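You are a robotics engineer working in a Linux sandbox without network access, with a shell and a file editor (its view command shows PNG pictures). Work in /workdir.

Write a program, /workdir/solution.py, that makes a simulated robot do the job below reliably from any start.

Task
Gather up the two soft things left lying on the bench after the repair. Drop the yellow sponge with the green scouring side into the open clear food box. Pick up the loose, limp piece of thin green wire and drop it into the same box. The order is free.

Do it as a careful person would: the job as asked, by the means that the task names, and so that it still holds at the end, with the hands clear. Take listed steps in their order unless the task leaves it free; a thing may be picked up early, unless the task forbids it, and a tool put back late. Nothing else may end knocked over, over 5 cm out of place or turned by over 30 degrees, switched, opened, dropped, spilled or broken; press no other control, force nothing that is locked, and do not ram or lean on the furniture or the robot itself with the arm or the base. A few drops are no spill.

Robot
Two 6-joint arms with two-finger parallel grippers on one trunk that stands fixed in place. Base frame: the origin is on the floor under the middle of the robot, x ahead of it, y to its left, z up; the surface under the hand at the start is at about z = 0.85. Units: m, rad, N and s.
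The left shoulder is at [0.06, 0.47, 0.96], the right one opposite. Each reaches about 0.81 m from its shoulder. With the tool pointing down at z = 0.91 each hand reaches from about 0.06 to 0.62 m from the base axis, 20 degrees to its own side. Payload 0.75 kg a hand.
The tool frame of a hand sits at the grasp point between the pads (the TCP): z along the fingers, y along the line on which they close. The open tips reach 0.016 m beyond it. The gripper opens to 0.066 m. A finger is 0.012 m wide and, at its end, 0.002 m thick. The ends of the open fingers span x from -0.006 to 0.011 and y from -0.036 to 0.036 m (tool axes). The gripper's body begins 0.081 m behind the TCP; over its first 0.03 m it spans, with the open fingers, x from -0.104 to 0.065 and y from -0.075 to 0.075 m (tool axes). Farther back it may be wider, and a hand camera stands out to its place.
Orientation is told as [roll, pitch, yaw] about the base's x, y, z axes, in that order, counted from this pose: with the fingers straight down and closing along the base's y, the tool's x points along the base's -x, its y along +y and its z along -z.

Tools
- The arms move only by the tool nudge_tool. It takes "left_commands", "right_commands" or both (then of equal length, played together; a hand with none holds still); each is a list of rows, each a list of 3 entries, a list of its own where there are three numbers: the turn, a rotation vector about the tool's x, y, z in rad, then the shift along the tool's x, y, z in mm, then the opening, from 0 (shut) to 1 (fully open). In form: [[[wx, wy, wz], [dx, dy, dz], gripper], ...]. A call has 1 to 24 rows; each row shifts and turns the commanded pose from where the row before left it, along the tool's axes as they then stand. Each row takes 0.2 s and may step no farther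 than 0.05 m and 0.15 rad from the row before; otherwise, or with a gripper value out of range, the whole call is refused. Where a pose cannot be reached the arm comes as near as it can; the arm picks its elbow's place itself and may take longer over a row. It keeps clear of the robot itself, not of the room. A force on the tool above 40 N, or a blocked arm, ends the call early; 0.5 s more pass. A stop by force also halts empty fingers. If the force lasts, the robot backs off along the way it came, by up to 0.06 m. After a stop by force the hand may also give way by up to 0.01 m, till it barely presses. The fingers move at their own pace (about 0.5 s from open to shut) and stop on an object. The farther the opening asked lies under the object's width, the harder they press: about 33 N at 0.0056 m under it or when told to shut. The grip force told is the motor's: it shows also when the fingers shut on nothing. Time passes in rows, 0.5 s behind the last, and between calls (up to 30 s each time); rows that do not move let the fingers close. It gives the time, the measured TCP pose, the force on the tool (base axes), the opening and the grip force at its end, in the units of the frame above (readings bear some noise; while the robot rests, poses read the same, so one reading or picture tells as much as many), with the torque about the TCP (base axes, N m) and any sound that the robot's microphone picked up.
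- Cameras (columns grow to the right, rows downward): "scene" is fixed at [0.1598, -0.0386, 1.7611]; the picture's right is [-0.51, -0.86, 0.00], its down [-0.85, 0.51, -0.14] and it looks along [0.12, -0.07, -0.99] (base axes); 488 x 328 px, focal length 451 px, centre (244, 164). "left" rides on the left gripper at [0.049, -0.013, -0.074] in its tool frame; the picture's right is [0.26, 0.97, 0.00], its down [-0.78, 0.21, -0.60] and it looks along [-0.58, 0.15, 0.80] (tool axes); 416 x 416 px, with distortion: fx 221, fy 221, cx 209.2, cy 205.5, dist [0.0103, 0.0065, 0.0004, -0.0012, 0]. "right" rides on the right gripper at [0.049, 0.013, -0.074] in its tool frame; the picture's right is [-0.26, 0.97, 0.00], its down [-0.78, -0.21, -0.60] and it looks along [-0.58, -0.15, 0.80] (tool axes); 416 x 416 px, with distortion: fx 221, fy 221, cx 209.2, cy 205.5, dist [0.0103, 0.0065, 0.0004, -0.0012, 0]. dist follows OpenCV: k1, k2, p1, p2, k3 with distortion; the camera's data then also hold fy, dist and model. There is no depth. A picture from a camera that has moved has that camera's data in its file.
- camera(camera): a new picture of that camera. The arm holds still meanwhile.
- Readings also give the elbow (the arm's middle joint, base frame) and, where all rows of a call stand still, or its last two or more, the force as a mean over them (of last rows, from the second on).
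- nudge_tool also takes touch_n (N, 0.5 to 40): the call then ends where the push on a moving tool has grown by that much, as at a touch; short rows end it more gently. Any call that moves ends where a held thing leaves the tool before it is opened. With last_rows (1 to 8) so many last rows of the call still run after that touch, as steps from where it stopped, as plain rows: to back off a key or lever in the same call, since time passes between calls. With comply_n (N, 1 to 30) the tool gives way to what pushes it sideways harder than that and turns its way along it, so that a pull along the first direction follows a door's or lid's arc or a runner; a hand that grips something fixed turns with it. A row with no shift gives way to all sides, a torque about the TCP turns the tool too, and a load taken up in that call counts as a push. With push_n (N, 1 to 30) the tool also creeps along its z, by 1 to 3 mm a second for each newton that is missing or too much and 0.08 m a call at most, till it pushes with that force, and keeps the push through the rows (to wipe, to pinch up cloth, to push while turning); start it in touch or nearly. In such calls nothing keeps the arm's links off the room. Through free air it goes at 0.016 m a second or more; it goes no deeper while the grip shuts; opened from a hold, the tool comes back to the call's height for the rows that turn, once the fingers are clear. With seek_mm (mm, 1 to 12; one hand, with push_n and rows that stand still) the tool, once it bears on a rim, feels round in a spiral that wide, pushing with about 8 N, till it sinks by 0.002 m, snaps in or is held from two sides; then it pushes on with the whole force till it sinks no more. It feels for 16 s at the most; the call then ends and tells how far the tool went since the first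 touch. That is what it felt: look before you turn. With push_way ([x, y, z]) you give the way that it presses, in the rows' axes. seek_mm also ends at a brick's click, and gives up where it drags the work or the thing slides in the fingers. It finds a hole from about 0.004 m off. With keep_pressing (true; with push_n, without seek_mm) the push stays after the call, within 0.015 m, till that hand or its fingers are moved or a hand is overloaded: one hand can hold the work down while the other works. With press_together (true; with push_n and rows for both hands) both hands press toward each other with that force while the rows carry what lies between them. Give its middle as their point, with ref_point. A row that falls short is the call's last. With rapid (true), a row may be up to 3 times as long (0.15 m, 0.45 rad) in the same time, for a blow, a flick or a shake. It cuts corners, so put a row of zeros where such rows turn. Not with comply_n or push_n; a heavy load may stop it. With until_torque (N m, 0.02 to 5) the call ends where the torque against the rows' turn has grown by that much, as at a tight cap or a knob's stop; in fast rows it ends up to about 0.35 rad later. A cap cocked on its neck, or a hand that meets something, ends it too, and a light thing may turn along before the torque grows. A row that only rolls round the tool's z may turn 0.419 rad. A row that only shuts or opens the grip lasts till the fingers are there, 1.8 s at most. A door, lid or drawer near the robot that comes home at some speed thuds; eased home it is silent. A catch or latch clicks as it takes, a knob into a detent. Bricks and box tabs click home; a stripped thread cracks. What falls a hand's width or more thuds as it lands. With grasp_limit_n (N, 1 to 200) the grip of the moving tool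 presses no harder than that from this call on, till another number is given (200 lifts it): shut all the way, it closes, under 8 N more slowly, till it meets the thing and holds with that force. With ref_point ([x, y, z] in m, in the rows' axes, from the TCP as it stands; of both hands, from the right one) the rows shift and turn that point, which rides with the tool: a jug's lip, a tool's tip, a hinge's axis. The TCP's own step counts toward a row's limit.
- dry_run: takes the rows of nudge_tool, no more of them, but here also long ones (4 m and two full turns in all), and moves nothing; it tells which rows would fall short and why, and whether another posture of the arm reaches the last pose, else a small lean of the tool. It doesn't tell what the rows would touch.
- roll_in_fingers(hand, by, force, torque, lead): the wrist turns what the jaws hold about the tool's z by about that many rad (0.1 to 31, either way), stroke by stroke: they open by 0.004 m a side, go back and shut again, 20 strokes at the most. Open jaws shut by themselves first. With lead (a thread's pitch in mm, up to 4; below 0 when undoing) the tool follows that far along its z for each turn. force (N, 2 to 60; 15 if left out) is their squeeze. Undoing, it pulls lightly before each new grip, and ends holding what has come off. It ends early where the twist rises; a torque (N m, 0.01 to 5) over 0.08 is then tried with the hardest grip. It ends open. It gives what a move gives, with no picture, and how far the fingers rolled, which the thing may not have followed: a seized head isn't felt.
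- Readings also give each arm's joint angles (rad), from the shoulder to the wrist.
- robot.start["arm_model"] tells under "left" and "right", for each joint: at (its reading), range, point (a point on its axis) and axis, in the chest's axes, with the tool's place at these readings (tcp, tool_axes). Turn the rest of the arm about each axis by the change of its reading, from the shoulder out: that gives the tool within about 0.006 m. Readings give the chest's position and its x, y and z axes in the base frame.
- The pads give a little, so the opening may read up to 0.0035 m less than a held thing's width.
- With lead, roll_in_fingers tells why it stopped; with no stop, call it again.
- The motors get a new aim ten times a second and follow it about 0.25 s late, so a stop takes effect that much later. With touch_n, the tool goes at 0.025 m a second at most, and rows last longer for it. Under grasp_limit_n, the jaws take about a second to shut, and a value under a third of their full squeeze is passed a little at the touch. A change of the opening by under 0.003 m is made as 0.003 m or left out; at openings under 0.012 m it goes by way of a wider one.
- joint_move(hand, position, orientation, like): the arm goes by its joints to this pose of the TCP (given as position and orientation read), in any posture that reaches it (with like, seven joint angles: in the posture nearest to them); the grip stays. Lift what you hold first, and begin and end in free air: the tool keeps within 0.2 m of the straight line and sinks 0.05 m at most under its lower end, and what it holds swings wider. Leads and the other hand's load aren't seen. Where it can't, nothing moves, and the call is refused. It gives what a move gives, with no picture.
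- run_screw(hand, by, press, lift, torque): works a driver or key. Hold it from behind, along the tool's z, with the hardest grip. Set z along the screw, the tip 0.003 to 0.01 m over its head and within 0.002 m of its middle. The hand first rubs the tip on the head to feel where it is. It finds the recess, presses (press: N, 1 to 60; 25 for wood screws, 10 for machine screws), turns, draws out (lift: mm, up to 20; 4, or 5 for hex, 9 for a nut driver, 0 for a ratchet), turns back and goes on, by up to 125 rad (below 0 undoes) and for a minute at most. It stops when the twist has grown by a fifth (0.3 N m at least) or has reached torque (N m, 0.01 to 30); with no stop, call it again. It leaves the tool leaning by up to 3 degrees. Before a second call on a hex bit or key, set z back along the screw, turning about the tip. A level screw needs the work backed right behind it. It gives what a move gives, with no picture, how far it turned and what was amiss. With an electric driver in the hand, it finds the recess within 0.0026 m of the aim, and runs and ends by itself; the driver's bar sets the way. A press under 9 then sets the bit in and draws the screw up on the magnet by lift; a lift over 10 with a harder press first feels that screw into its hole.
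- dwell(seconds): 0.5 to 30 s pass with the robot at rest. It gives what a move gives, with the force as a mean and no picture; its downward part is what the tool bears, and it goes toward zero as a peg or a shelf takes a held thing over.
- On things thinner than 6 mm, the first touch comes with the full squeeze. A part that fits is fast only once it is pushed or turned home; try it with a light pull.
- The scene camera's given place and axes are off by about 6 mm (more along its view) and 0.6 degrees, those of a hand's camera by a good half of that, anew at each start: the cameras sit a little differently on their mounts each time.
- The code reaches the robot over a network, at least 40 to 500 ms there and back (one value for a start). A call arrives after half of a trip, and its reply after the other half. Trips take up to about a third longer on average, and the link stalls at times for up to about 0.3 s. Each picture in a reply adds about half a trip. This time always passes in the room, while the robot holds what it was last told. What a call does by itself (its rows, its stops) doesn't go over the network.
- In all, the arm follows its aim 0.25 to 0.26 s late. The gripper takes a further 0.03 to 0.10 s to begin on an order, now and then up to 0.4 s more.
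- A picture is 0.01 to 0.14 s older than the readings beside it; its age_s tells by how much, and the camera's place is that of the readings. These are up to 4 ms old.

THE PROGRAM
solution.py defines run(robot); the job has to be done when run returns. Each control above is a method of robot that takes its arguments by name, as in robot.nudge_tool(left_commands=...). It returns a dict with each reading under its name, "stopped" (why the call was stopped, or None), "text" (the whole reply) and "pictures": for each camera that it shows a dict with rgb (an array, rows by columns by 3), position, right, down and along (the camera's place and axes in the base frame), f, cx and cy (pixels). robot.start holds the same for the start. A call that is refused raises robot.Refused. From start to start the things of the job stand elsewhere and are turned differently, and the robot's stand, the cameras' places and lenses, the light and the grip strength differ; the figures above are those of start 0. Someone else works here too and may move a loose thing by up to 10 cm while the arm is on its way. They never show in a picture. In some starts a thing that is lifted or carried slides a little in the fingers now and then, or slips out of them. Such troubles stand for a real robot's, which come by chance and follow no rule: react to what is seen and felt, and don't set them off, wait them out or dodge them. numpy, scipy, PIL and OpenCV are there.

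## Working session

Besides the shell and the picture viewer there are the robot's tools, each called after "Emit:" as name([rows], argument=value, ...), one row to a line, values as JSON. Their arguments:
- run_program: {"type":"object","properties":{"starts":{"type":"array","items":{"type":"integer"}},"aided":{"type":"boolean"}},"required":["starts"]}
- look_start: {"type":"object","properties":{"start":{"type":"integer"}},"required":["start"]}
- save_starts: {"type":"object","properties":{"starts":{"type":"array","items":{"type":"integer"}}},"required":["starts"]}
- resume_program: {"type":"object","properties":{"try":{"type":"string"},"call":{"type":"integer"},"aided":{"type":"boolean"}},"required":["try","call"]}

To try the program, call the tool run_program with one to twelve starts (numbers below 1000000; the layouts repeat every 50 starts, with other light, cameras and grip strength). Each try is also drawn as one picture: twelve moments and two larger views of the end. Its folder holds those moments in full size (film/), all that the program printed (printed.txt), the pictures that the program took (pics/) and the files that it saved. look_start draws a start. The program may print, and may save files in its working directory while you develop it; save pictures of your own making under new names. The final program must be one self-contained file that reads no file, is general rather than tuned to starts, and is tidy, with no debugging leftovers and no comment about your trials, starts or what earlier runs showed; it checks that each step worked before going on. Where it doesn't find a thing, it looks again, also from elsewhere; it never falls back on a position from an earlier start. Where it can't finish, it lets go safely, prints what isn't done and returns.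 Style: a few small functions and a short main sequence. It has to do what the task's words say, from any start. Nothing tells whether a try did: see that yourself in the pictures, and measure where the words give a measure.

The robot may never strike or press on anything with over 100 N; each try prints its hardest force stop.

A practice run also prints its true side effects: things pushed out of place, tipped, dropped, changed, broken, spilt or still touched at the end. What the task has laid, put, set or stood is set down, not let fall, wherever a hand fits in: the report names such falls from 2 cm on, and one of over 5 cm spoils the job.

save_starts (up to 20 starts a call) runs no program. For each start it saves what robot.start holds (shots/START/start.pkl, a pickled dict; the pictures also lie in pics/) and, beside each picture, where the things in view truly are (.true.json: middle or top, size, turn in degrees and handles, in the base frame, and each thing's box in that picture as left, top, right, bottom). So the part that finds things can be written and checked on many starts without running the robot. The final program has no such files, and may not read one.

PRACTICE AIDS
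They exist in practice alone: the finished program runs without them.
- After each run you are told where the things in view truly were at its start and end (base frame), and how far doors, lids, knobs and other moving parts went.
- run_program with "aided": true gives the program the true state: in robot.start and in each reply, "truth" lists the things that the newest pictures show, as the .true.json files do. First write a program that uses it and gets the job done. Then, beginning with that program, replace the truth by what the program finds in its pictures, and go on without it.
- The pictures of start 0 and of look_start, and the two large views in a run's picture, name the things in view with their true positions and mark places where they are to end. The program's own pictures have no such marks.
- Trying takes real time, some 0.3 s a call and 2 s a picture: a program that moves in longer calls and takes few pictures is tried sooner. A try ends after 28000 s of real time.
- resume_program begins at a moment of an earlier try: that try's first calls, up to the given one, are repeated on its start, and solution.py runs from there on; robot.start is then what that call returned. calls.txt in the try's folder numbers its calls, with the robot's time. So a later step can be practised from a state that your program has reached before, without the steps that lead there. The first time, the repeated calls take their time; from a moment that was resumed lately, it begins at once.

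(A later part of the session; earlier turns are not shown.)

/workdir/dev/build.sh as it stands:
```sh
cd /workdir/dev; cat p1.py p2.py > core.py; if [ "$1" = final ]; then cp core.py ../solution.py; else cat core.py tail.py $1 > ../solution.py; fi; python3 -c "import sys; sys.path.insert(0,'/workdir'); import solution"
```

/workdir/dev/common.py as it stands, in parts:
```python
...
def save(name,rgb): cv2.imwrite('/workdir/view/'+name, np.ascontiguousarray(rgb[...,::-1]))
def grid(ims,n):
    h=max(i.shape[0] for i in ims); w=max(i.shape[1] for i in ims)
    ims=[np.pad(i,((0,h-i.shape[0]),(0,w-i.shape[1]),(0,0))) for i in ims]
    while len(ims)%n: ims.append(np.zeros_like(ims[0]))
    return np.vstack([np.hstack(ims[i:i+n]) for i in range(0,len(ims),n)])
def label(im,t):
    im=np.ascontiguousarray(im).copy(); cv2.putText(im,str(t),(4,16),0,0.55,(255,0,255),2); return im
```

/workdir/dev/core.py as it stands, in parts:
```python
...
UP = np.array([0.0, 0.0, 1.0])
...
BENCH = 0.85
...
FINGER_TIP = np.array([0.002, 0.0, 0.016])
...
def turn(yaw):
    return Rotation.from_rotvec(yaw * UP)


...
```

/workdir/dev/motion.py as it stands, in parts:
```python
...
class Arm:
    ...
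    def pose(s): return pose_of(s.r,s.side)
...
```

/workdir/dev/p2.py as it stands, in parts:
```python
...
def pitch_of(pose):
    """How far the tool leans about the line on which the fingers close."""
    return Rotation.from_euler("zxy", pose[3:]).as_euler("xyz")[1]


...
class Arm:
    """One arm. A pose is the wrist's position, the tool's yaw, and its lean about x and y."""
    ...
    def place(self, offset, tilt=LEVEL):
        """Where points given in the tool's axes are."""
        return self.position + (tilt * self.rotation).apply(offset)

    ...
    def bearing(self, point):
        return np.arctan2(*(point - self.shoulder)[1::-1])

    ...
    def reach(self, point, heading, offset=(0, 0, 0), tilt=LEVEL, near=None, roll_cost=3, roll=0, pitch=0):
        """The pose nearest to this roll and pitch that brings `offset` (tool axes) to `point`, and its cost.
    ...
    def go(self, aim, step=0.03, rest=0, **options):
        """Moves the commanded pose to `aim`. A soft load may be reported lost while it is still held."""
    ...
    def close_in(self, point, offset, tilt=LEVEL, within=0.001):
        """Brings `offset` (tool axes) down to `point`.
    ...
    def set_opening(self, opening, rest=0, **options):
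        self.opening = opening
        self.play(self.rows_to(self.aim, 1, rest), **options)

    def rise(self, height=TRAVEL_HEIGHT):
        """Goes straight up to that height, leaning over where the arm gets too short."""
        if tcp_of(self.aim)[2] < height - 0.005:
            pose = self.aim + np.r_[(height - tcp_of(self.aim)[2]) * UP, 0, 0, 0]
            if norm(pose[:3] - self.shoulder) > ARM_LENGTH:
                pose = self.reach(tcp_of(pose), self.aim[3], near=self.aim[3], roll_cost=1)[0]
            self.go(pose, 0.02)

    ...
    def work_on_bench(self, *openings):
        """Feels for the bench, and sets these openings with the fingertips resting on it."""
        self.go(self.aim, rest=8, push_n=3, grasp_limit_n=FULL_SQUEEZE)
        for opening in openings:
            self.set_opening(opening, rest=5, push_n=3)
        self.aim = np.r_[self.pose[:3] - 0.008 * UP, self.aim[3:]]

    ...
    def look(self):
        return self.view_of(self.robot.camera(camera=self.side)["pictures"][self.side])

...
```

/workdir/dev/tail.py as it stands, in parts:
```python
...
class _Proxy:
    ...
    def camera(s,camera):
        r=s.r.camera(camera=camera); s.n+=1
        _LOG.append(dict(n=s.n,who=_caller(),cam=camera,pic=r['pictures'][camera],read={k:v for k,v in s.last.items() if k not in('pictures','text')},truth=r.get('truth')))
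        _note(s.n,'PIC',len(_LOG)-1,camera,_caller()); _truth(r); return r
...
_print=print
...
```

View /workdir/view/a.png

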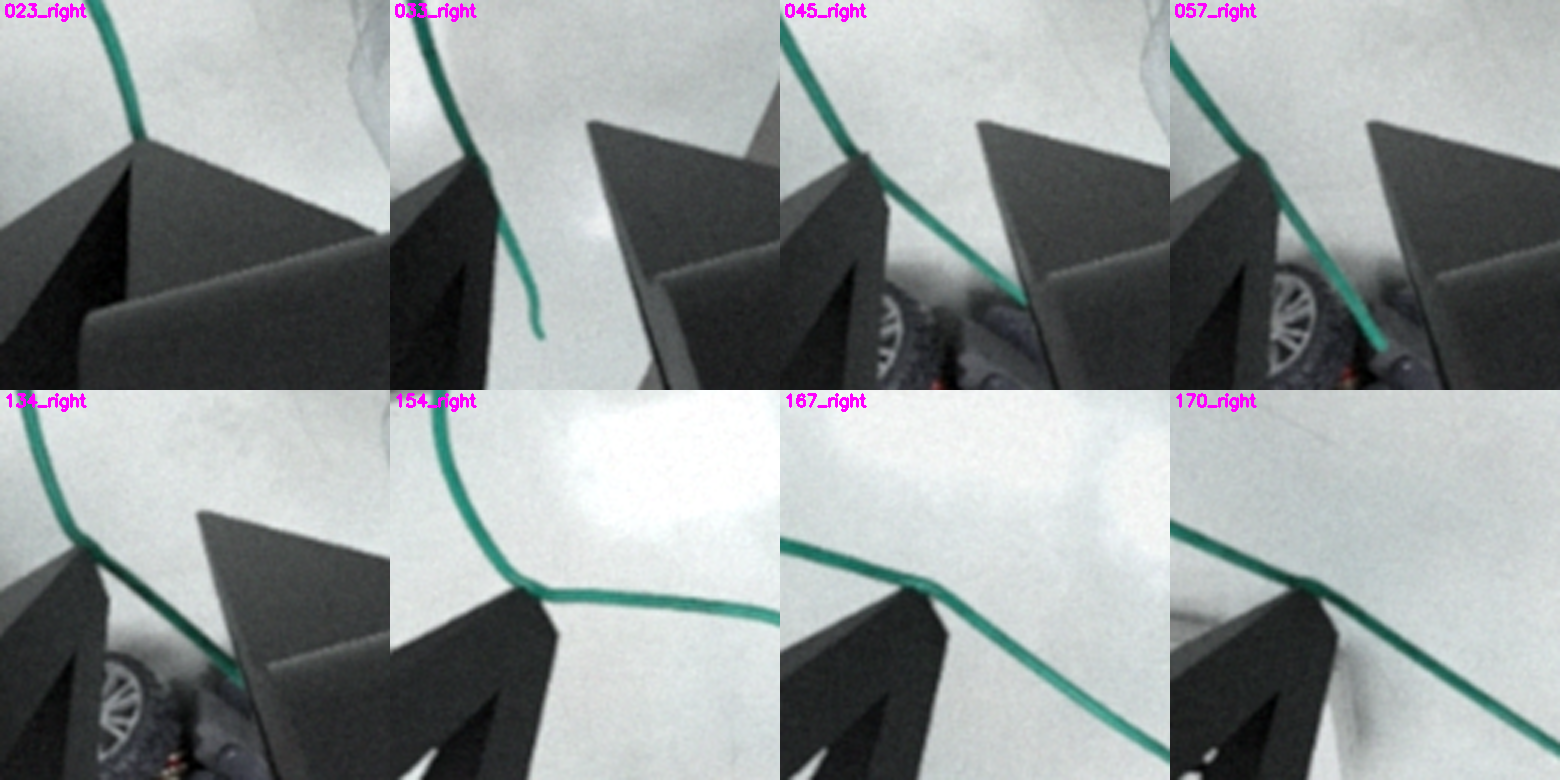

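```bash
cd /workdir/dev; ls -lt --time-style=+%H:%M *.py | awk '{printf "%s %s %s; ",$6,$7,$5}'; echo; grep -l "cling\|stuck\|strip" *.py | grep -v "solution_\|p2\|core"; for f in x5.py x6.py x7.py x8.py xh.py; do echo "--- $f"; head -c 1500 $f; done
```

```text
14:46 solution_076.py 46048; 14:30 core.py 46048; 14:30 p2.py 29232; 14:26 t_in.py 2471; 14:24 p1.py 16816; 14:20 t_plain.py 1723; 14:19 t_edge.py 2065; 14:03 solution_068.py 45692; 13:41 b2.py 1374; 13:36 p2_062.py 28759; 13:36 p1_062.py 16619; 13:31 b1.py 1179; 13:30 lat.py 2108; 13:30 r1.py 407; 13:21 solution_062.py 45378; 13:14 solution_061.py 45350; 13:13 w2.py 1361; 13:13 w1.py 809; 12:50 g6.py 1074; 12:50 p2_053.py 28698; 12:50 p1_053.py 16571; 12:49 g5.py 794; 12:42 g4.py 2712; 12:42 g3.py 918; 12:40 g2.py 721; 12:38 g1.py 1523; 12:37 f2.py 804; 12:13 solution_053.py 45269; 12:03 solution_052.py 44982; 12:01 dbg.py 1492; 11:54 chk.py 1330; 11:44 summ.py 1684; 11:43 stick2.py 1012; 11:30 stick.py 916; 11:00 x8.py 659; 11:00 tail.py 3163; 10:59 solution_047.py 43623; 10:59 p2_047.py 27692; 10:59 p1_047.py 15931; 10:58 pinch3.py 2037; 10:58 pinch2.py 1954; 10:57 faint.py 822; 10:56 cover2.py 2564; 10:55 cover.py 554; 10:55 rng.py 413; 10:54 dbg3138.py 1152; 10:53 fin.py 517; 10:28 pinch.py 1674; 10:27 seq.py 422; 10:09 p2_044.py 27747; 10:09 p1_044.py 15585; 10:07 wr.py 1302; 09:57 p2_043.py 26896; 09:57 fs.py 3172; 09:47 edge.py 1298; 09:37 thr.py 968; 09:33 zp.py 1987; 09:32 bx.py 763; 09:32 zs.py 1177; 09:06 p2_040.py 25961; 08:52 piv.py 1167; 08:18 x7.py 2340; 08:08 x6.py 1364; 07:47 x5.py 2017; 07:46 ct2.py 1539; 07:46 cl.py 371; 07:46 ct.py 1080; 07:03 wp.py 1196; 06:40 f1.py 841; 06:39 rel.py 701; 04:24 x4.py 2091; 04:09 t12.py 1139; 04:08 t11.py 1489; 04:08 t10.py 987; 03:53 t9.py 1471; 03:12 t8.py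 1782; 03:12 t7.py 522; 03:11 t6.py 3623; 03:11 t5.py 1527; 02:33 jumps.py 831; 02:30 p2_old.py 21291; 02:30 p1_old.py 14905; 02:30 t4.py 1177; 01:46 stats_x.py 440; 01:46 x2.py 2391; 01:21 x1.py 1522; 00:51 x3.py 778; 00:35 crop.py 475; 00:29 xh.py 277; 23:46 t3.py 1064; 23:45 ov.py 715; 22:05 t2.py 426; 21:50 e8.py 1833; 21:26 a7.py 1339; 21:23 e7.py 727; 21:13 pics.py 514; 21:08 e6.py 590; 21:07 e5.py 736; 21:06 e4.py 1069; 21:06 t1.py 1109; 21:03 e3.py 976; 21:02 e2.py 1178; 20:59 e1.py 1198; 20:59 geo.py 1017; 20:56 motion.py 1991; 20:52 common.py 828; 
chk.py
e4.py
e8.py
jumps.py
lat.py
rel.py
stats_x.py
stick.py
summ.py
x2.py
x5.py
x7.py
--- x5.py
VARIANTS={'N':{},'C':dict(grasp_limit_n=200),'G':dict(grasp_limit_n=10)}
ORDER='N'*20
_LIM=[{}]
def _wob(self,*openings):
    self.go(self.aim, rest=8, push_n=3)
    for opening in openings:
        self.set_opening(opening, rest=5, push_n=3, **_LIM[0])
    _G.append(f"{self.gap*1000:.1f}/{self.grip:.0f}")
    self.aim = np.r_[self.pose[:3] - 0.008 * UP, self.aim[3:]]
_G=[]
Arm.work_on_bench=_wob
def _run(robot):
    arms=[Arm(robot,'right'),Arm(robot,'left')]; clear_away(arms); arm=arms[0]
    scene=look_from_above(robot); box,wire=find_box(scene),find_wire(scene); out=[]
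    home,heading=wire_grasp(wire,box); errs=0
    try:
      for k,v in enumerate(ORDER):
        _LIM[0]=VARIANTS[v]; _G[:]=[]; i=robot.n
        try:
            if k: wire=np.r_[_wire()[0][:2],BENCH]+np.outer(np.linspace(-.004,.004,5),[np.cos(arm.pose[3]),np.sin(arm.pose[3]),0])
            held=pick_wire(arm,wire,box); lean=np.round(np.degrees(arm.pick_pose[4:])).astype(int)
            _G.append(f"{arm.gap*1000:.1f}/{arm.grip:.0f}")
            carry(arm, held, home+[-0.12,0.08,0.06], 2.0)
            carry(arm, held, home+[0,0,0.03], heading)
            arm.close_in(home+0.025*UP, FINGER_TIP, within=0.006)
            _G.append(f"{arm.gap*1000:.1f}/{arm.grip:.0f}"); before=np.array(_wire()[0])
            arm.set_opening(arm.release_opening(), rest=2)
            arm.rise(); stuck=0; throw=1000*norm((_wire()[0]-before)[:2])
            while _wire()[0][2]>0.885 and stuck<10:
                stuck+=1
--- x6.py
class _Stop(Exception): pass
def _wob(self,*o): raise _Stop
Arm.work_on_bench=_wob
def _run(robot):
    arms=[Arm(robot,'right'),Arm(robot,'left')]; clear_away(arms); arm=arms[0]; r=robot.r; Z=[0,0,0]; out=[]; t=[0]
    def f(x):
        s=f"{x['right_finger_gap']*1000:.1f}/{x['right_grasp_force']:.0f}({x['time_s']-t[0]:.1f})"; t[0]=x['time_s']; return s
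    def row(o,n=1,**k): return f(r.nudge_tool(right_commands=[[Z,Z,o/66]]*n,**k))
    for k in ({},{},dict(grasp_limit_n=200),dict(grasp_limit_n=200),{}):
        row(66); out.append(f'air {k} '+row(0,**k))
    row(66)
    scene=look_from_above(robot); box,wire=find_box(scene),find_wire(scene)
    try: pick_wire(arm,wire,box)
    except _Stop: pass
    arm.go(arm.aim,rest=8,push_n=3); out.append(f'z {arm.position[2]:.4f}')
    arm.go(np.r_[arm.pose[:3]-0.006*UP,arm.aim[3:]]) if False else None
    def test(name,*steps):
        row(14,2,grasp_limit_n=200); s=[name]
        for o,k in steps: s+=[f'[{o} {k.get("grasp_limit_n","")}{"p" if "push_n" in k else ""}]',row(o,**k),row(o,3),row(o,5)]
        out.append(' '.join(s))
    L=lambda n:dict(grasp_limit_n=n)
    for rep in range(2):
        for n in (2,4,7,8,10): test('a',(0,{}),(0,L(n)))
        for n in (1,2,4,7,8,9): test('b',(0,L(n)))
        for o in (1.35,1.35,1.6,1.8): test('c',(o,{}))
    open('res.txt','w').write('\n'.join(out)+'\n')
--- x7.py
VARIANTS={'P':(0.0014,{}),'Q':(0,dict(grasp_limit_n=7))}
ORDER='PQPQP'*4
_LIM=[{}]
def _wob(self,*openings):
    self.go(self.aim, rest=8, push_n=3, grasp_limit_n=200)
    if len(openings)==1:
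        self.set_opening(0.005, rest=5, push_n=3); _G.append(f"{self.gap*1000:.1f}/{self.grip:.0f}")
        self.set_opening(_LIM[0][0], **_LIM[0][1])
    else:
      for opening in openings:
        self.set_opening(opening, rest=5, push_n=3)
    _G.append(f"{self.gap*1000:.1f}/{self.grip:.1f}")
    self.aim = np.r_[self.pose[:3] - 0.008 * UP, self.aim[3:]]
Arm.holds=lambda s:s.opening<0.01
def colour_at_tips(arm,w=0): return np.array([_wire()[0][2]>0.89])
_G=[]
Arm.work_on_bench=_wob
def _run(robot):
    arms=[Arm(robot,'right'),Arm(robot,'left')]; clear_away(arms); arm=arms[0]
    scene=look_from_above(robot); box,wire=find_box(scene),find_wire(scene); out=[]
    home,heading=wire_grasp(wire,box); errs=0
    try:
      for k,v in enumerate(ORDER):
        _LIM[0]=VARIANTS[v]; _G[:]=[]; i=robot.n
        try:
            if k: wire=np.r_[_wire()[0][:2],BENCH]+np.outer(np.linspace(-.004,.004,5),[np.cos(arm.pose[3]),np.sin(arm.pose[3]),0])
            held=pick_wire(arm,wire,box); lean=np.round(np.degrees(arm.pick_pose[4:])).astype(int)
            _G.append(f"{arm.gap*1000:.1f}/{arm.grip:.1f}")
            carry(arm, held, home+[-0.12,0.08,0.06], 2.0)
            carry(arm, held, home+[0,0,0.03], heading)
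            arm.close_in(home+0.025*UP, FINGER_TIP, within=0.006)
            _G--- x8.py
_MODE=['']
_rb,_fw,_fs,_run0=refine_box,find_wire,find_sponge,_run
def refine_box(view,box):
    b=_rb(view,box)
    if not view.on_hand and _MODE[0]=='nobox': return b._replace(score=0)
    if not view.on_hand and _MODE[0]=='faint': return b._replace(score=0.45*b.score)
    return b
def find_wire(view,*a): return None if not view.on_hand and _MODE[0]=='nowire' else _fw(view,*a)
def find_sponge(view,*a): return None if not view.on_hand and _MODE[0]=='nosponge' else _fs(view,*a)
def _run(robot):
    _MODE[0]=['nobox','faint','nowire','nosponge','nobox'][int(round(abs(robot.start['left_position'][0])*1e4))%5]
    print('MODE',_MODE[0])
    _run0(robot)
--- xh.py

# ---- experiment helpers (resume friendly)
def _arms(robot):
    pics={s:robot.camera(camera=s)['pictures'][s] for s in('right','left')}
    robot.start=dict(robot.start,pictures=pics)
    return Arm(robot,'right'),Arm(robot,'left')
def _wire(): return _TR.get('green wire')
```

```bash
cd /workdir/dev; cat > x9.py <<'E'
def _arms(robot):
    st=robot.r.dwell(seconds=0.5)
    pics={s:robot.camera(camera=s)['pictures'][s] for s in('right','left')}
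    robot.start=dict(st,pictures=pics)
    return Arm(robot,'right'),Arm(robot,'left')
def _wz(robot):
    r=robot.r.camera(camera='right')
    t=[t for t in r['truth'] if t['name']=='green wire']
    return t[0]['centre'] if t else None
def _slide(arm,dx,dy,n=2,**k):
    arm.go(arm.aim+np.r_[turn(arm.pose[3]).apply([dx,dy,0]),0,0,0],0.01,rest=1,push_n=3)
def _stroke(arm,kind):
    if kind=='S': arm.work_on_bench(0,0.016); return
    if kind=='W': arm.work_on_bench(0,0.05,0,0.016); return
    if kind=='A': arm.set_opening(0,rest=2,grasp_limit_n=200); arm.set_opening(0.016,rest=2); return
    arm.go(arm.aim,rest=8,push_n=3,grasp_limit_n=200)
    if kind=='x': _slide(arm,-0.025,0)
    if kind=='X': _slide(arm,0.025,0)
    if kind=='y': _slide(arm,0,-0.025)
    if kind=='Y': _slide(arm,0,0.025)
    arm.aim=np.r_[arm.pose[:3]-0.008*UP,arm.aim[3:]]
def _run(robot):
    arm,left=_arms(robot); arm.opening=0.016; out=[str(_wz(robot)),str(np.round(np.degrees(arm.pose[3:])))]
    for kind in ORDER:
        p=arm.place(FINGER_TIP); arm.close_in(np.r_[p[:2],BENCH+0.018],FINGER_TIP,within=0.01)
        _stroke(arm,kind); q=np.round(arm.place(FINGER_TIP),3)
        arm.rise(BENCH+0.11); w=_wz(robot); out.append(f'{kind} {q} {w}')
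        if w is None or w[2]<0.87: break
    _print('\n'.join(out))
E
(echo "ORDER='SSSxXyY'"; cat x9.py) > xx.py; sh build.sh xx.py
```

```text
(no output)
```

Emit:
resume_program(try="076_start9004", call=26, aided=true)

```text
start 9004: the program ran to its end; ended at 65 s after 22 calls; force stops 0; side effects: none; picture: runs/077_start9004/film.png
truly, at the start (base frame, m): sponge middle [0.326, -0.251, 0.866]; food box middle [0.46, 0.059, 0.88], turned 150.0 degrees; green wire middle [0.513, -0.068, 0.851]
truly, at the end (base frame, m): sponge middle [0.326, -0.251, 0.866]; food box middle [0.46, 0.059, 0.88], turned 150.0 degrees; green wire middle [0.423, -0.105, 0.851]; front left wheel middle [0.687, -0.002, 0.88], turned to -0.0 degrees (shut 0.0, open 360.0); suspension arm middle [0.714, 0.021, 0.874], turned to -0.0 degrees (shut 0.0, open 7.0); servo lead middle [0.72, -0.063, 0.861], turned to -0.0 degrees (shut 0.0, open 50.0); servo lead middle [0.735, -0.055, 0.888], turned to 0.0 degrees (shut 0.0, open 50.0); suspension arm middle [0.755, 0.071, 0.874], turned to -0.0 degrees (shut 0.0, open 7.0); steering knuckle middle [0.768, 0.097, 0.881], turned to 0.0 degrees (shut 0.0, open 16.0); rally car shell middle [0.752, -0.193, 0.89], turned -27.0 degrees; rally car chassis middle [0.803, -0.01, 0.911], turned -39.0 degrees; front right wheel middle [0.773, 0.102, 0.88], turned to 0.0 degrees (shut 0.0, open 360.0)
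truly, parts that move: front left wheel turns from 0 (shut) to 360 (open) degrees: -0 at the start, -0 to -0 on the way, -0 at the end; servo lead turns from 0 (shut) to 50 (open) degrees: -0 at the start, -0 to -0 on the way, -0 at the end; servo lead turns from 0 (shut) to 50 (open) degrees: 0 at the start, 0 to 0 on the way, 0 at the end; suspension arm turns from 0 (shut) to 7 (open) degrees: -0 at the start, -0 to -0 on the way, -0 at the end; suspension arm turns from 0 (shut) to 7 (open) degrees: -0 at the start, -0 to -0 on the way, -0 at the end; motor fan turns from 0 (shut) to 360 (open) degrees: -0 at the start, -0 to -0 on the way, -0 at the end; rear left wheel turns from 0 (shut) to 360 (open) degrees: -0 at the start, -0 to -0 on the way, -0 at the end; steering knuckle turns from 0 (shut) to 16 (open) degrees: 0 at the start, 0 to 0 on the way, 0 at the end
[0.388, -0.05, 0.96]
[116.  11.   8.]
S [ 0.378 -0.042  0.853] [0.381, -0.053, 0.925]
S [ 0.371 -0.045  0.853] [0.423, -0.105, 0.851]
```

```bash
cd /workdir/dev; (echo "ORDER='xxxXXXyY'"; cat x9.py) > xx.py; sh build.sh xx.py
```

```text
(no output)
```

Emit:
resume_program(try="076_start9004", call=36, aided=true)

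```text
start 9004: the program ran to its end; ended at 139 s after 70 calls; force stops 0; side effects: green wire is still touched; picture: runs/078_start9004/film.png
truly, at the start (base frame, m): sponge middle [0.326, -0.251, 0.866]; food box middle [0.46, 0.059, 0.88], turned 150.0 degrees; green wire middle [0.513, -0.068, 0.851]
truly, at the end (base frame, m): sponge middle [0.326, -0.251, 0.866]; food box middle [0.46, 0.059, 0.88], turned 150.0 degrees; green wire middle [0.51, -0.069, 0.911]; front left wheel middle [0.687, -0.002, 0.88], turned to -0.0 degrees (shut 0.0, open 360.0); servo lead middle [0.72, -0.063, 0.861], turned to -0.0 degrees (shut 0.0, open 50.0); servo lead middle [0.735, -0.055, 0.888], turned to 0.0 degrees (shut 0.0, open 50.0); suspension arm middle [0.714, 0.021, 0.874], turned to -0.0 degrees (shut 0.0, open 7.0); suspension arm middle [0.755, 0.071, 0.874], turned to -0.0 degrees (shut 0.0, open 7.0); rally car chassis middle [0.803, -0.01, 0.911], turned -39.0 degrees; rally car shell middle [0.752, -0.193, 0.89], turned -27.0 degrees; steering knuckle middle [0.768, 0.097, 0.881], turned to 0.0 degrees (shut 0.0, open 16.0); front right wheel middle [0.773, 0.102, 0.88], turned to 0.0 degrees (shut 0.0, open 360.0); rear left wheel middle [0.826, -0.116, 0.88], turned to -0.0 degrees (shut 0.0, open 360.0); battery pack middle [0.823, 0.015, 0.871], turned 141.0 degrees; balance plug middle [0.816, 0.068, 0.853], turned -70.0 degrees; battery strap middle [0.859, 0.036, 0.881], turned to -0.0 degrees (shut 180.0, open 0.0)
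truly, parts that move: front left wheel turns from 0 (shut) to 360 (open) degrees: -0 at the start, -0 to -0 on the way, -0 at the end; suspension arm turns from 0 (shut) to 7 (open) degrees: -0 at the start, -0 to -0 on the way, -0 at the end; servo lead turns from 0 (shut) to 50 (open) degrees: -0 at the start, -0 to -0 on the way, -0 at the end; servo lead turns from 0 (shut) to 50 (open) degrees: 0 at the start, 0 to 0 on the way, 0 at the end; suspension arm turns from 0 (shut) to 7 (open) degrees: -0 at the start, -0 to -0 on the way, -0 at the end; steering knuckle turns from 0 (shut) to 16 (open) degrees: 0 at the start, 0 to 0 on the way, 0 at the end; front right wheel turns from 0 (shut) to 360 (open) degrees: 0 at the start, 0 to 0 on the way, 0 at the end; battery strap turns from 180 (shut) to 0 (open) degrees: -0 at the start, -0 to -0 on the way, -0 at the end
[0.519, -0.061, 0.945]
[ 39.  14. -17.]
x [ 0.514 -0.054  0.856] [0.501, -0.077, 0.916]
x [ 0.496 -0.072  0.855] [0.482, -0.095, 0.917]
x [ 0.476 -0.092  0.855] [0.461, -0.114, 0.919]
X [ 0.486 -0.084  0.854] [0.478, -0.1, 0.928]
X [ 0.503 -0.071  0.854] [0.492, -0.086, 0.924]
X [ 0.52  -0.059  0.853] [0.508, -0.067, 0.914]
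y [ 0.528 -0.066  0.855] [0.525, -0.09, 0.911]
Y [ 0.531 -0.068  0.854] [0.51, -0.069, 0.911]
```

```bash
cd /workdir/dev; (echo "ORDER='yYyYWW'"; cat x9.py) > xx.py; sh build.sh xx.py
```

```text
(no output)
```

Emit:
resume_program(try="076_start9004", call=36, aided=true)

```text
start 9004: the program ran to its end; ended at 117 s after 48 calls; force stops 0; side effects: none; picture: runs/079_start9004/film.png
truly, at the start (base frame, m): sponge middle [0.326, -0.251, 0.866]; food box middle [0.46, 0.059, 0.88], turned 150.0 degrees; green wire middle [0.513, -0.068, 0.851]
truly, at the end (base frame, m): sponge middle [0.326, -0.251, 0.866]; food box middle [0.454, 0.069, 0.88], turned 150.0 degrees; green wire middle [0.515, -0.055, 0.852]; front left wheel middle [0.687, -0.002, 0.88], turned to -0.0 degrees (shut 0.0, open 360.0); servo lead middle [0.72, -0.063, 0.861], turned to -0.0 degrees (shut 0.0, open 50.0); suspension arm middle [0.714, 0.021, 0.874], turned to -0.0 degrees (shut 0.0, open 7.0); servo lead middle [0.735, -0.055, 0.888], turned to 0.0 degrees (shut 0.0, open 50.0); suspension arm middle [0.755, 0.071, 0.874], turned to -0.0 degrees (shut 0.0, open 7.0); rally car chassis middle [0.803, -0.01, 0.911], turned -39.0 degrees; rally car shell middle [0.752, -0.193, 0.89], turned -27.0 degrees; steering knuckle middle [0.768, 0.097, 0.881], turned to 0.0 degrees (shut 0.0, open 16.0); front right wheel middle [0.773, 0.102, 0.88], turned to 0.0 degrees (shut 0.0, open 360.0); rear left wheel middle [0.826, -0.116, 0.88], turned to -0.0 degrees (shut 0.0, open 360.0); battery pack middle [0.823, 0.015, 0.871], turned 141.0 degrees; balance plug middle [0.816, 0.068, 0.853], turned -70.0 degrees; battery strap middle [0.859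, 0.036, 0.881], turned to -0.0 degrees (shut 180.0, open 0.0)
truly, parts that move: front left wheel turns from 0 (shut) to 360 (open) degrees: -0 at the start, -0 to -0 on the way, -0 at the end; servo lead turns from 0 (shut) to 50 (open) degrees: -0 at the start, -0 to -0 on the way, -0 at the end; suspension arm turns from 0 (shut) to 7 (open) degrees: -0 at the start, -0 to -0 on the way, -0 at the end; servo lead turns from 0 (shut) to 50 (open) degrees: 0 at the start, 0 to 0 on the way, 0 at the end; gyro gain dial turns from 0 (shut) to 220 (open) degrees: 110 at the start, 110 to 110 on the way, 110 at the end; suspension arm turns from 0 (shut) to 7 (open) degrees: -0 at the start, -0 to -0 on the way, -0 at the end; steering knuckle turns from 0 (shut) to 16 (open) degrees: 0 at the start, 0 to 0 on the way, 0 at the end; front right wheel turns from 0 (shut) to 360 (open) degrees: 0 at the start, 0 to 0 on the way, 0 at the end
[0.519, -0.061, 0.945]
[ 39.  14. -17.]
y [ 0.531 -0.049  0.855] [0.534, -0.078, 0.919]
Y [ 0.535 -0.051  0.856] [0.521, -0.059, 0.919]
y [ 0.53  -0.048  0.855] [0.532, -0.079, 0.921]
Y [ 0.534 -0.052  0.855] [0.518, -0.058, 0.921]
W [ 0.522 -0.034  0.856] [0.515, -0.055, 0.852]
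```

```bash
cd /workdir/dev; (echo "ORDER='WWWAAA'"; cat x9.py) > xx.py; sh build.sh xx.py
```

```text
(no output)
```

Emit:
resume_program(try="076_start9004", call=36, aided=true)

```text
start 9004: the program ran to its end; ended at 141 s after 66 calls; force stops 0; side effects: green wire is still touched; picture: runs/080_start9004/film.png
truly, at the start (base frame, m): sponge middle [0.326, -0.251, 0.866]; food box middle [0.46, 0.059, 0.88], turned 150.0 degrees; green wire middle [0.513, -0.068, 0.851]
truly, at the end (base frame, m): sponge middle [0.326, -0.251, 0.866]; food box middle [0.457, 0.065, 0.88], turned 150.0 degrees; green wire middle [0.514, -0.079, 0.92]; front left wheel middle [0.687, -0.002, 0.88], turned to -0.0 degrees (shut 0.0, open 360.0); servo lead middle [0.72, -0.063, 0.861], turned to -0.0 degrees (shut 0.0, open 50.0); suspension arm middle [0.714, 0.021, 0.874], turned to -0.0 degrees (shut 0.0, open 7.0); servo lead middle [0.735, -0.055, 0.888], turned to 0.0 degrees (shut 0.0, open 50.0); suspension arm middle [0.755, 0.071, 0.874], turned to -0.0 degrees (shut 0.0, open 7.0); rally car chassis middle [0.803, -0.01, 0.911], turned -39.0 degrees; rally car shell middle [0.752, -0.193, 0.89], turned -27.0 degrees; steering knuckle middle [0.768, 0.097, 0.881], turned to 0.0 degrees (shut 0.0, open 16.0); front right wheel middle [0.773, 0.102, 0.88], turned to 0.0 degrees (shut 0.0, open 360.0); rear left wheel middle [0.826, -0.116, 0.88], turned to -0.0 degrees (shut 0.0, open 360.0); battery pack middle [0.823, 0.015, 0.871], turned 141.0 degrees; balance plug middle [0.816, 0.068, 0.853], turned -70.0 degrees; battery strap middle [0.859, 0.036, 0.881], turned to -0.0 degrees (shut 180.0, open 0.0)
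truly, parts that move: front left wheel turns from 0 (shut) to 360 (open) degrees: -0 at the start, -0 to -0 on the way, -0 at the end; servo lead turns from 0 (shut) to 50 (open) degrees: -0 at the start, -0 to -0 on the way, -0 at the end; suspension arm turns from 0 (shut) to 7 (open) degrees: -0 at the start, -0 to -0 on the way, -0 at the end; servo lead turns from 0 (shut) to 50 (open) degrees: 0 at the start, 0 to 0 on the way, 0 at the end; gyro gain dial turns from 0 (shut) to 220 (open) degrees: 110 at the start, 110 to 110 on the way, 110 at the end; suspension arm turns from 0 (shut) to 7 (open) degrees: -0 at the start, -0 to -0 on the way, -0 at the end; steering knuckle turns from 0 (shut) to 16 (open) degrees: 0 at the start, 0 to 0 on the way, 0 at the end; front right wheel turns from 0 (shut) to 360 (open) degrees: 0 at the start, 0 to 0 on the way, 0 at the end
[0.519, -0.061, 0.945]
[ 39.  14. -17.]
W [ 0.528 -0.044  0.855] [0.523, -0.063, 0.92]
W [ 0.528 -0.043  0.855] [0.531, -0.065, 0.919]
W [ 0.528 -0.041  0.855] [0.532, -0.065, 0.919]
A [ 0.523 -0.051  0.865] [0.525, -0.07, 0.92]
A [ 0.516 -0.056  0.865] [0.52, -0.075, 0.919]
A [ 0.512 -0.06   0.866] [0.514, -0.079, 0.919]
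```

```bash
cd /workdir/dev; cat >> x9.py <<'E'
def _run(robot):
    arm,left=_arms(robot); arm.opening=0.016; out=[str(_wz(robot))]
    spot=np.array([0.42,-0.2,BENCH])
    for kind,pitch,roll in ORDER:
        arm.rise()
        arm.go(arm.reach(spot+0.07*UP,arm.bearing(spot),FINGER_TIP,pitch=pitch,roll=roll)[0])
        arm.close_in(spot+0.018*UP,FINGER_TIP,within=0.01)
        _stroke(arm,kind); q=np.round(np.degrees(pitch_of(arm.pose)))
        arm.rise(BENCH+0.11); w=_wz(robot); out.append(f'{kind} {q} {w}')
        if w is None or w[2]<0.87: break
    _print('\n'.join(out))
E
(echo "ORDER=[('S',0,0)]*4+[('S',0.2,0)]*3"; cat x9.py) > xx.py; sh build.sh xx.py; sed -n 62,130p ../runs/076_start9004/calls.txt | grep camera | tr '\n' ';'
```

```text
64 99.8 s camera;66 101.3 s camera;73 115.0 s camera;75 116.5 s camera;82 130.2 s camera;84 131.7 s camera;91 144.3 s camera;93 145.9 s camera;100 158.6 s camera;102 160.1 s camera;109 173.7 s camera;111 175.2 s camera;120 193.4 s camera;122 198.7 s camera;126 204.9 s camera;128 206.5 s camera;130 208.4 s camera;
```

Emit:
resume_program(try="076_start9004", call=36, aided=true)

```text
start 9004: the program ran to its end; ended at 156 s after 74 calls; force stops 0; side effects: green wire is still touched; picture: runs/081_start9004/film.png
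truly, at the start (base frame, m): sponge middle [0.326, -0.251, 0.866]; food box middle [0.46, 0.059, 0.88], turned 150.0 degrees; green wire middle [0.513, -0.068, 0.851]
truly, at the end (base frame, m): sponge middle [0.326, -0.251, 0.866]; food box middle [0.46, 0.059, 0.88], turned 150.0 degrees; green wire middle [0.419, -0.226, 0.926]; front left wheel middle [0.687, -0.002, 0.88], turned to -0.0 degrees (shut 0.0, open 360.0); servo lead middle [0.72, -0.063, 0.861], turned to -0.0 degrees (shut 0.0, open 50.0); servo lead middle [0.735, -0.055, 0.888], turned to 0.0 degrees (shut 0.0, open 50.0); rally car shell middle [0.752, -0.193, 0.89], turned -27.0 degrees; suspension arm middle [0.714, 0.021, 0.874], turned to -0.0 degrees (shut 0.0, open 7.0); rally car chassis middle [0.803, -0.01, 0.911], turned -39.0 degrees; suspension arm middle [0.755, 0.071, 0.874], turned to -0.0 degrees (shut 0.0, open 7.0)
truly, parts that move: front left wheel turns from 0 (shut) to 360 (open) degrees: -0 at the start, -0 to -0 on the way, -0 at the end; servo lead turns from 0 (shut) to 50 (open) degrees: -0 at the start, -0 to -0 on the way, -0 at the end; suspension arm turns from 0 (shut) to 7 (open) degrees: -0 at the start, -0 to -0 on the way, -0 at the end; servo lead turns from 0 (shut) to 50 (open) degrees: 0 at the start, 0 to 0 on the way, 0 at the end; gyro gain dial turns from 0 (shut) to 220 (open) degrees: 110 at the start, 110 to 110 on the way, 110 at the end; suspension arm turns from 0 (shut) to 7 (open) degrees: -0 at the start, -0 to -0 on the way, -0 at the end; steering knuckle turns from 0 (shut) to 16 (open) degrees: 0 at the start, 0 to 0 on the way, 0 at the end; front right wheel turns from 0 (shut) to 360 (open) degrees: 0 at the start, 0 to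 0 on the way, 0 at the end
[0.519, -0.061, 0.945]
S -2.0 [0.418, -0.223, 0.928]
S -0.0 [0.42, -0.223, 0.928]
S -0.0 [0.42, -0.222, 0.929]
S -1.0 [0.42, -0.221, 0.928]
S 11.0 [0.419, -0.226, 0.929]
S 10.0 [0.421, -0.226, 0.93]
S 11.0 [0.419, -0.226, 0.926]
```

Emit:
resume_program(try="076_start9004", call=54, aided=true)

```text
start 9004: the program ran to its end; ended at 117 s after 24 calls; force stops 0; side effects: none; picture: runs/082_start9004/film.png
truly, at the start (base frame, m): sponge middle [0.326, -0.251, 0.866]; food box middle [0.46, 0.059, 0.88], turned 150.0 degrees; green wire middle [0.513, -0.068, 0.851]
truly, at the end (base frame, m): sponge middle [0.326, -0.251, 0.866]; food box middle [0.46, 0.059, 0.88], turned 150.0 degrees; green wire middle [0.408, -0.212, 0.852]; front left wheel middle [0.687, -0.002, 0.88], turned to -0.0 degrees (shut 0.0, open 360.0); servo lead middle [0.72, -0.063, 0.861], turned to -0.0 degrees (shut 0.0, open 50.0); servo lead middle [0.735, -0.055, 0.888], turned to 0.0 degrees (shut 0.0, open 50.0); rally car shell middle [0.752, -0.193, 0.89], turned -27.0 degrees; servo lead middle [0.751, -0.037, 0.891], turned to -0.0 degrees (shut 0.0, open 50.0); suspension arm middle [0.714, 0.021, 0.874], turned to -0.0 degrees (shut 0.0, open 7.0); rear left wheel middle [0.826, -0.116, 0.88], turned to -0.0 degrees (shut 0.0, open 360.0); rally car chassis middle [0.803, -0.01, 0.911], turned -39.0 degrees; motor fan middle [0.828, -0.06, 0.895], turned to -0.0 degrees (shut 0.0, open 360.0); suspension arm middle [0.755, 0.071, 0.874], turned to -0.0 degrees (shut 0.0, open 7.0)
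truly, parts that move: front left wheel turns from 0 (shut) to 360 (open) degrees: -0 at the start, -0 to -0 on the way, -0 at the end; servo lead turns from 0 (shut) to 50 (open) degrees: -0 at the start, -0 to -0 on the way, -0 at the end; suspension arm turns from 0 (shut) to 7 (open) degrees: -0 at the start, -0 to -0 on the way, -0 at the end; servo lead turns from 0 (shut) to 50 (open) degrees: 0 at the start, 0 to 0 on the way, 0 at the end; gyro gain dial turns from 0 (shut) to 220 (open) degrees: 110 at the start, 110 to 110 on the way, 110 at the end; suspension arm turns from 0 (shut) to 7 (open) degrees: -0 at the start, -0 to -0 on the way, -0 at the end; steering knuckle turns from 0 (shut) to 16 (open) degrees: 0 at the start, 0 to 0 on the way, 0 at the end; front right wheel turns from 0 (shut) to 360 (open) degrees: 0 at the start, 0 to 0 on the way, 0 at the end
[0.528, -0.066, 0.949]
S -2.0 [0.419, -0.216, 0.935]
S -1.0 [0.408, -0.212, 0.852]
```

Emit:
resume_program(try="076_start9004", call=26, aided=true)

```text
start 9004: the program ran to its end; ended at 55 s after 15 calls; force stops 0; side effects: none; picture: runs/083_start9004/film.png
truly, at the start (base frame, m): sponge middle [0.326, -0.251, 0.866]; food box middle [0.46, 0.059, 0.88], turned 150.0 degrees; green wire middle [0.513, -0.068, 0.851]
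truly, at the end (base frame, m): sponge middle [0.326, -0.251, 0.866]; food box middle [0.46, 0.059, 0.88], turned 150.0 degrees; green wire middle [0.347, -0.173, 0.851]; front left wheel middle [0.687, -0.002, 0.88], turned to -0.0 degrees (shut 0.0, open 360.0); servo lead middle [0.72, -0.063, 0.861], turned to -0.0 degrees (shut 0.0, open 50.0); servo lead middle [0.735, -0.055, 0.888], turned to 0.0 degrees (shut 0.0, open 50.0); rally car shell middle [0.752, -0.193, 0.89], turned -27.0 degrees; servo lead middle [0.751, -0.037, 0.891], turned to -0.0 degrees (shut 0.0, open 50.0); suspension arm middle [0.714, 0.021, 0.874], turned to -0.0 degrees (shut 0.0, open 7.0); rear left wheel middle [0.826, -0.116, 0.88], turned to -0.0 degrees (shut 0.0, open 360.0); rally car chassis middle [0.803, -0.01, 0.911], turned -39.0 degrees; motor fan middle [0.828, -0.06, 0.895], turned to -0.0 degrees (shut 0.0, open 360.0); suspension arm middle [0.755, 0.071, 0.874], turned to -0.0 degrees (shut 0.0, open 7.0)
truly, parts that move: front left wheel turns from 0 (shut) to 360 (open) degrees: -0 at the start, -0 to -0 on the way, -0 at the end; suspension arm turns from 0 (shut) to 7 (open) degrees: -0 at the start, -0 to -0 on the way, -0 at the end; servo lead turns from 0 (shut) to 50 (open) degrees: -0 at the start, -0 to -0 on the way, -0 at the end; servo lead turns from 0 (shut) to 50 (open) degrees: 0 at the start, 0 to 0 on the way, 0 at the end; suspension arm turns from 0 (shut) to 7 (open) degrees: -0 at the start, -0 to -0 on the way, -0 at the end; steering knuckle turns from 0 (shut) to 16 (open) degrees: 0 at the start, 0 to 0 on the way, 0 at the end; front right wheel turns from 0 (shut) to 360 (open) degrees: 0 at the start, 0 to 0 on the way, 0 at the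 end; servo lead turns from 0 (shut) to 50 (open) degrees: -0 at the start, -0 to -0 on the way, -0 at the end
[0.388, -0.05, 0.96]
S -1.0 [0.347, -0.173, 0.851]
```

```bash
cd /workdir/dev; cat >> x9.py <<'E'
def _run(robot):
    arm,left=_arms(robot); arm.opening=0.016; out=[str(_wz(robot))]
    spot=np.array([0.42,-0.2,BENCH])
    for twist,gap in ORDER:
        arm.rise(); arm.opening=gap
        arm.go(arm.reach(spot+0.07*UP,arm.bearing(spot),FINGER_TIP)[0])
        arm.close_in(spot+0.012*UP,FINGER_TIP,within=0.01); z0=arm.place(FINGER_TIP)[2]; arm.look()
        arm.go(arm.aim+[0,0,0,twist,0,0]); arm.look()
        arm.go(arm.aim,rest=8,push_n=4,grasp_limit_n=200); z1=arm.place(FINGER_TIP)[2]; arm.look()
        arm.set_opening(gap+0.025,rest=5,push_n=4); arm.look()
        arm.aim=np.r_[arm.pose[:3]-0.008*UP,arm.aim[3:]]
        arm.rise(BENCH+0.11); w=_wz(robot); out.append(f'{twist} {z0:.3f} {z1:.3f} {w}')
        if w is None or w[2]<0.87: break
    _print('\n'.join(out))
E
(echo "ORDER=[(1.3,0.012),(-1.3,0.012)]*2"; cat x9.py) > xx.py; sh build.sh xx.py
```

```text
(no output)
```

Emit:
resume_program(try="076_start9004", call=36, aided=true)

```text
start 9004: the program ran to its end; ended at 122 s after 60 calls; force stops 0; side effects: green wire is still touched; picture: runs/084_start9004/film.png
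truly, at the start (base frame, m): sponge middle [0.326, -0.251, 0.866]; food box middle [0.46, 0.059, 0.88], turned 150.0 degrees; green wire middle [0.513, -0.068, 0.851]
truly, at the end (base frame, m): sponge middle [0.326, -0.251, 0.866]; food box middle [0.46, 0.059, 0.88], turned 150.0 degrees; green wire middle [0.401, -0.203, 0.926]; throttle slider middle [0.587, -0.442, 0.892], slid to -0.0 (shut 0.0, open 0.04); transmitter power switch middle [0.595, -0.488, 0.892], slid to 0.0 (shut 0.0, open 0.012); front left wheel middle [0.687, -0.002, 0.88], turned to -0.0 degrees (shut 0.0, open 360.0); servo lead middle [0.72, -0.063, 0.861], turned to -0.0 degrees (shut 0.0, open 50.0); servo lead middle [0.735, -0.055, 0.888], turned to 0.0 degrees (shut 0.0, open 50.0); rally car shell middle [0.752, -0.193, 0.89], turned -27.0 degrees; radio transmitter middle [0.646, -0.5, 0.893], turned -90.0 degrees; suspension arm middle [0.714, 0.021, 0.874], turned to -0.0 degrees (shut 0.0, open 7.0); steering wheel middle [0.607, -0.55, 0.894], turned to 45.0 degrees (shut 0.0, open 90.0); battery pack middle [0.702, -0.477, 0.874], turned -90.0 degrees; rally car chassis middle [0.803, -0.01, 0.911], turned -39.0 degrees; suspension arm middle [0.755, 0.071, 0.874], turned to -0.0 degrees (shut 0.0, open 7.0)
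truly, parts that move: front left wheel turns from 0 (shut) to 360 (open) degrees: -0 at the start, -0 to -0 on the way, -0 at the end; servo lead turns from 0 (shut) to 50 (open) degrees: -0 at the start, -0 to -0 on the way, -0 at the end; suspension arm turns from 0 (shut) to 7 (open) degrees: -0 at the start, -0 to -0 on the way, -0 at the end; servo lead turns from 0 (shut) to 50 (open) degrees: 0 at the start, 0 to 0 on the way, 0 at the end; gyro gain dial turns from 0 (shut) to 220 (open) degrees: 110 at the start, 110 to 110 on the way, 110 at the end; suspension arm turns from 0 (shut) to 7 (open) degrees: -0 at the start, -0 to -0 on the way, -0 at the end; steering knuckle turns from 0 (shut) to 16 (open) degrees: 0 at the start, 0 to 0 on the way, 0 at the end; front right wheel turns from 0 (shut) to 360 (open) degrees: 0 at the start, 0 to 0 on the way, 0 at the end
[0.519, -0.061, 0.945]
1.3 0.863 0.851 [0.43, -0.211, 0.933]
-1.3 0.863 0.850 [0.398, -0.204, 0.936]
1.3 0.863 0.850 [0.423, -0.22, 0.928]
-1.3 0.863 0.850 [0.401, -0.203, 0.926]
```

```bash
cd /workdir/dev; cat > new.py <<'E'
import sys; from common import *
d=sorted(glob.glob('/workdir/runs/*_start*'))[-1]; P=[p for p in sorted(glob.glob(d+'/pics/*right.png'))]
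n=int(sys.argv[1]); P=P[-n:]
save('a.png',grid([label(cv2.imread(p)[0:290,60:350,::-1],os.path.basename(p)[:3]) for p in P],5))
E
python3 new.py 20
```

```text
(no output)
```

View /workdir/view/a.png

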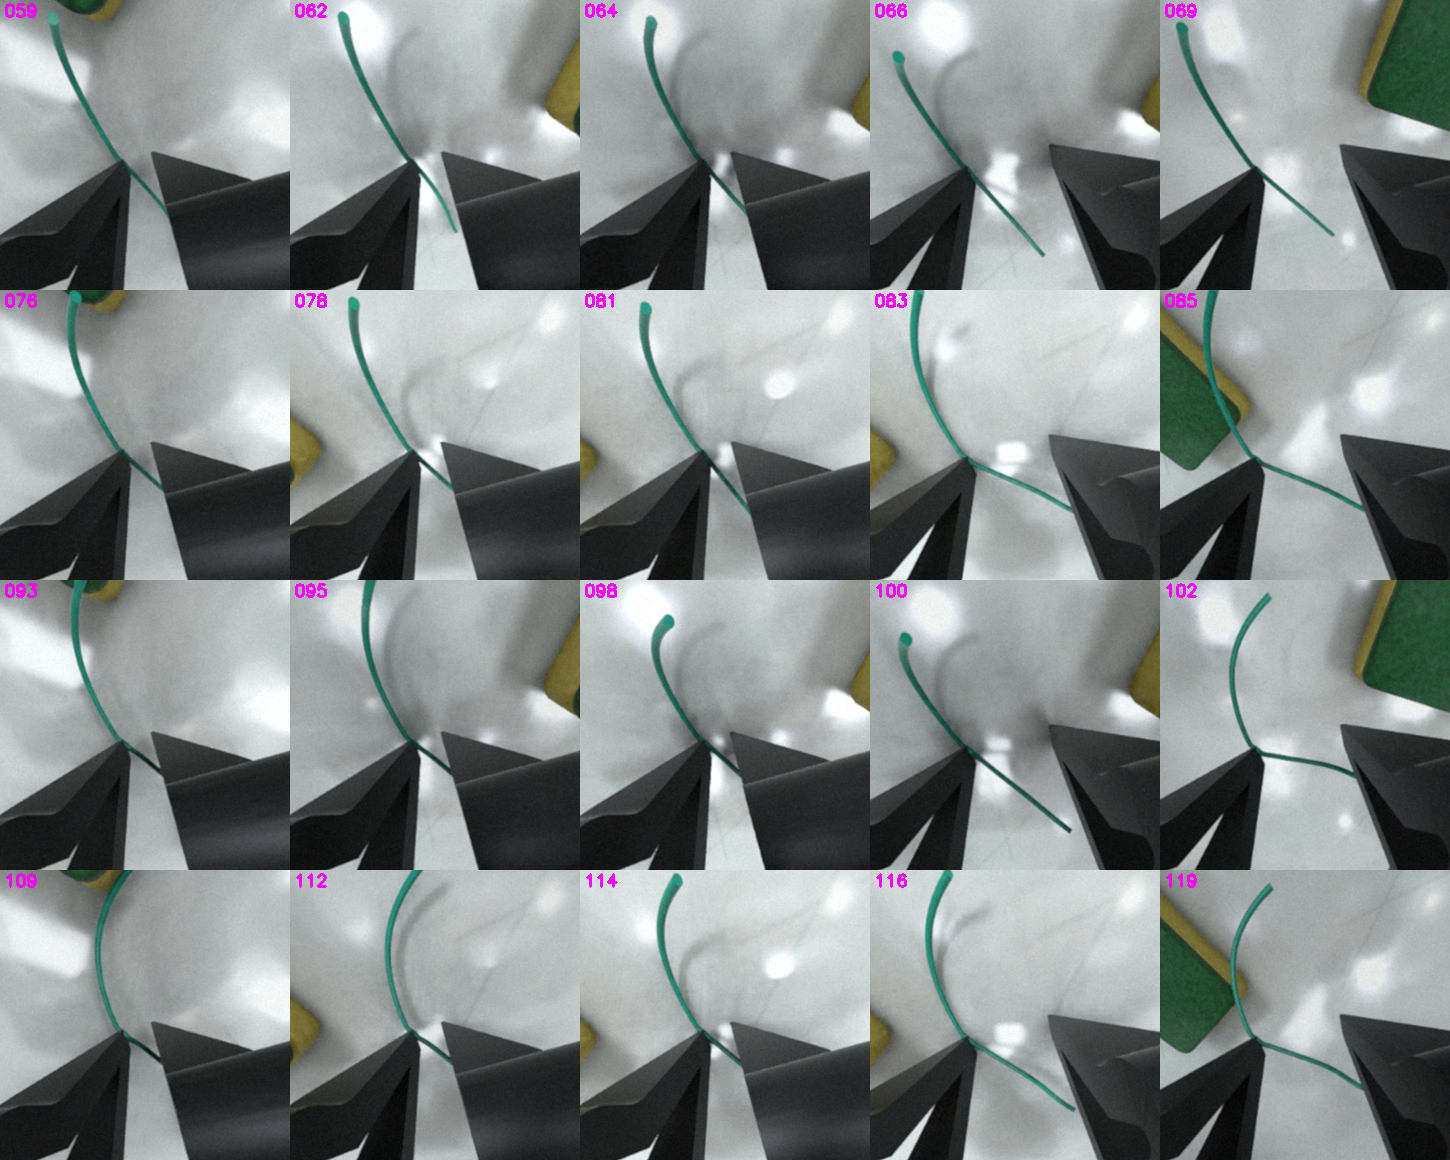

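```bash
cd /workdir/dev; sh build.sh final; cmp ../solution.py solution_076.py && echo same
```

```text
same
```

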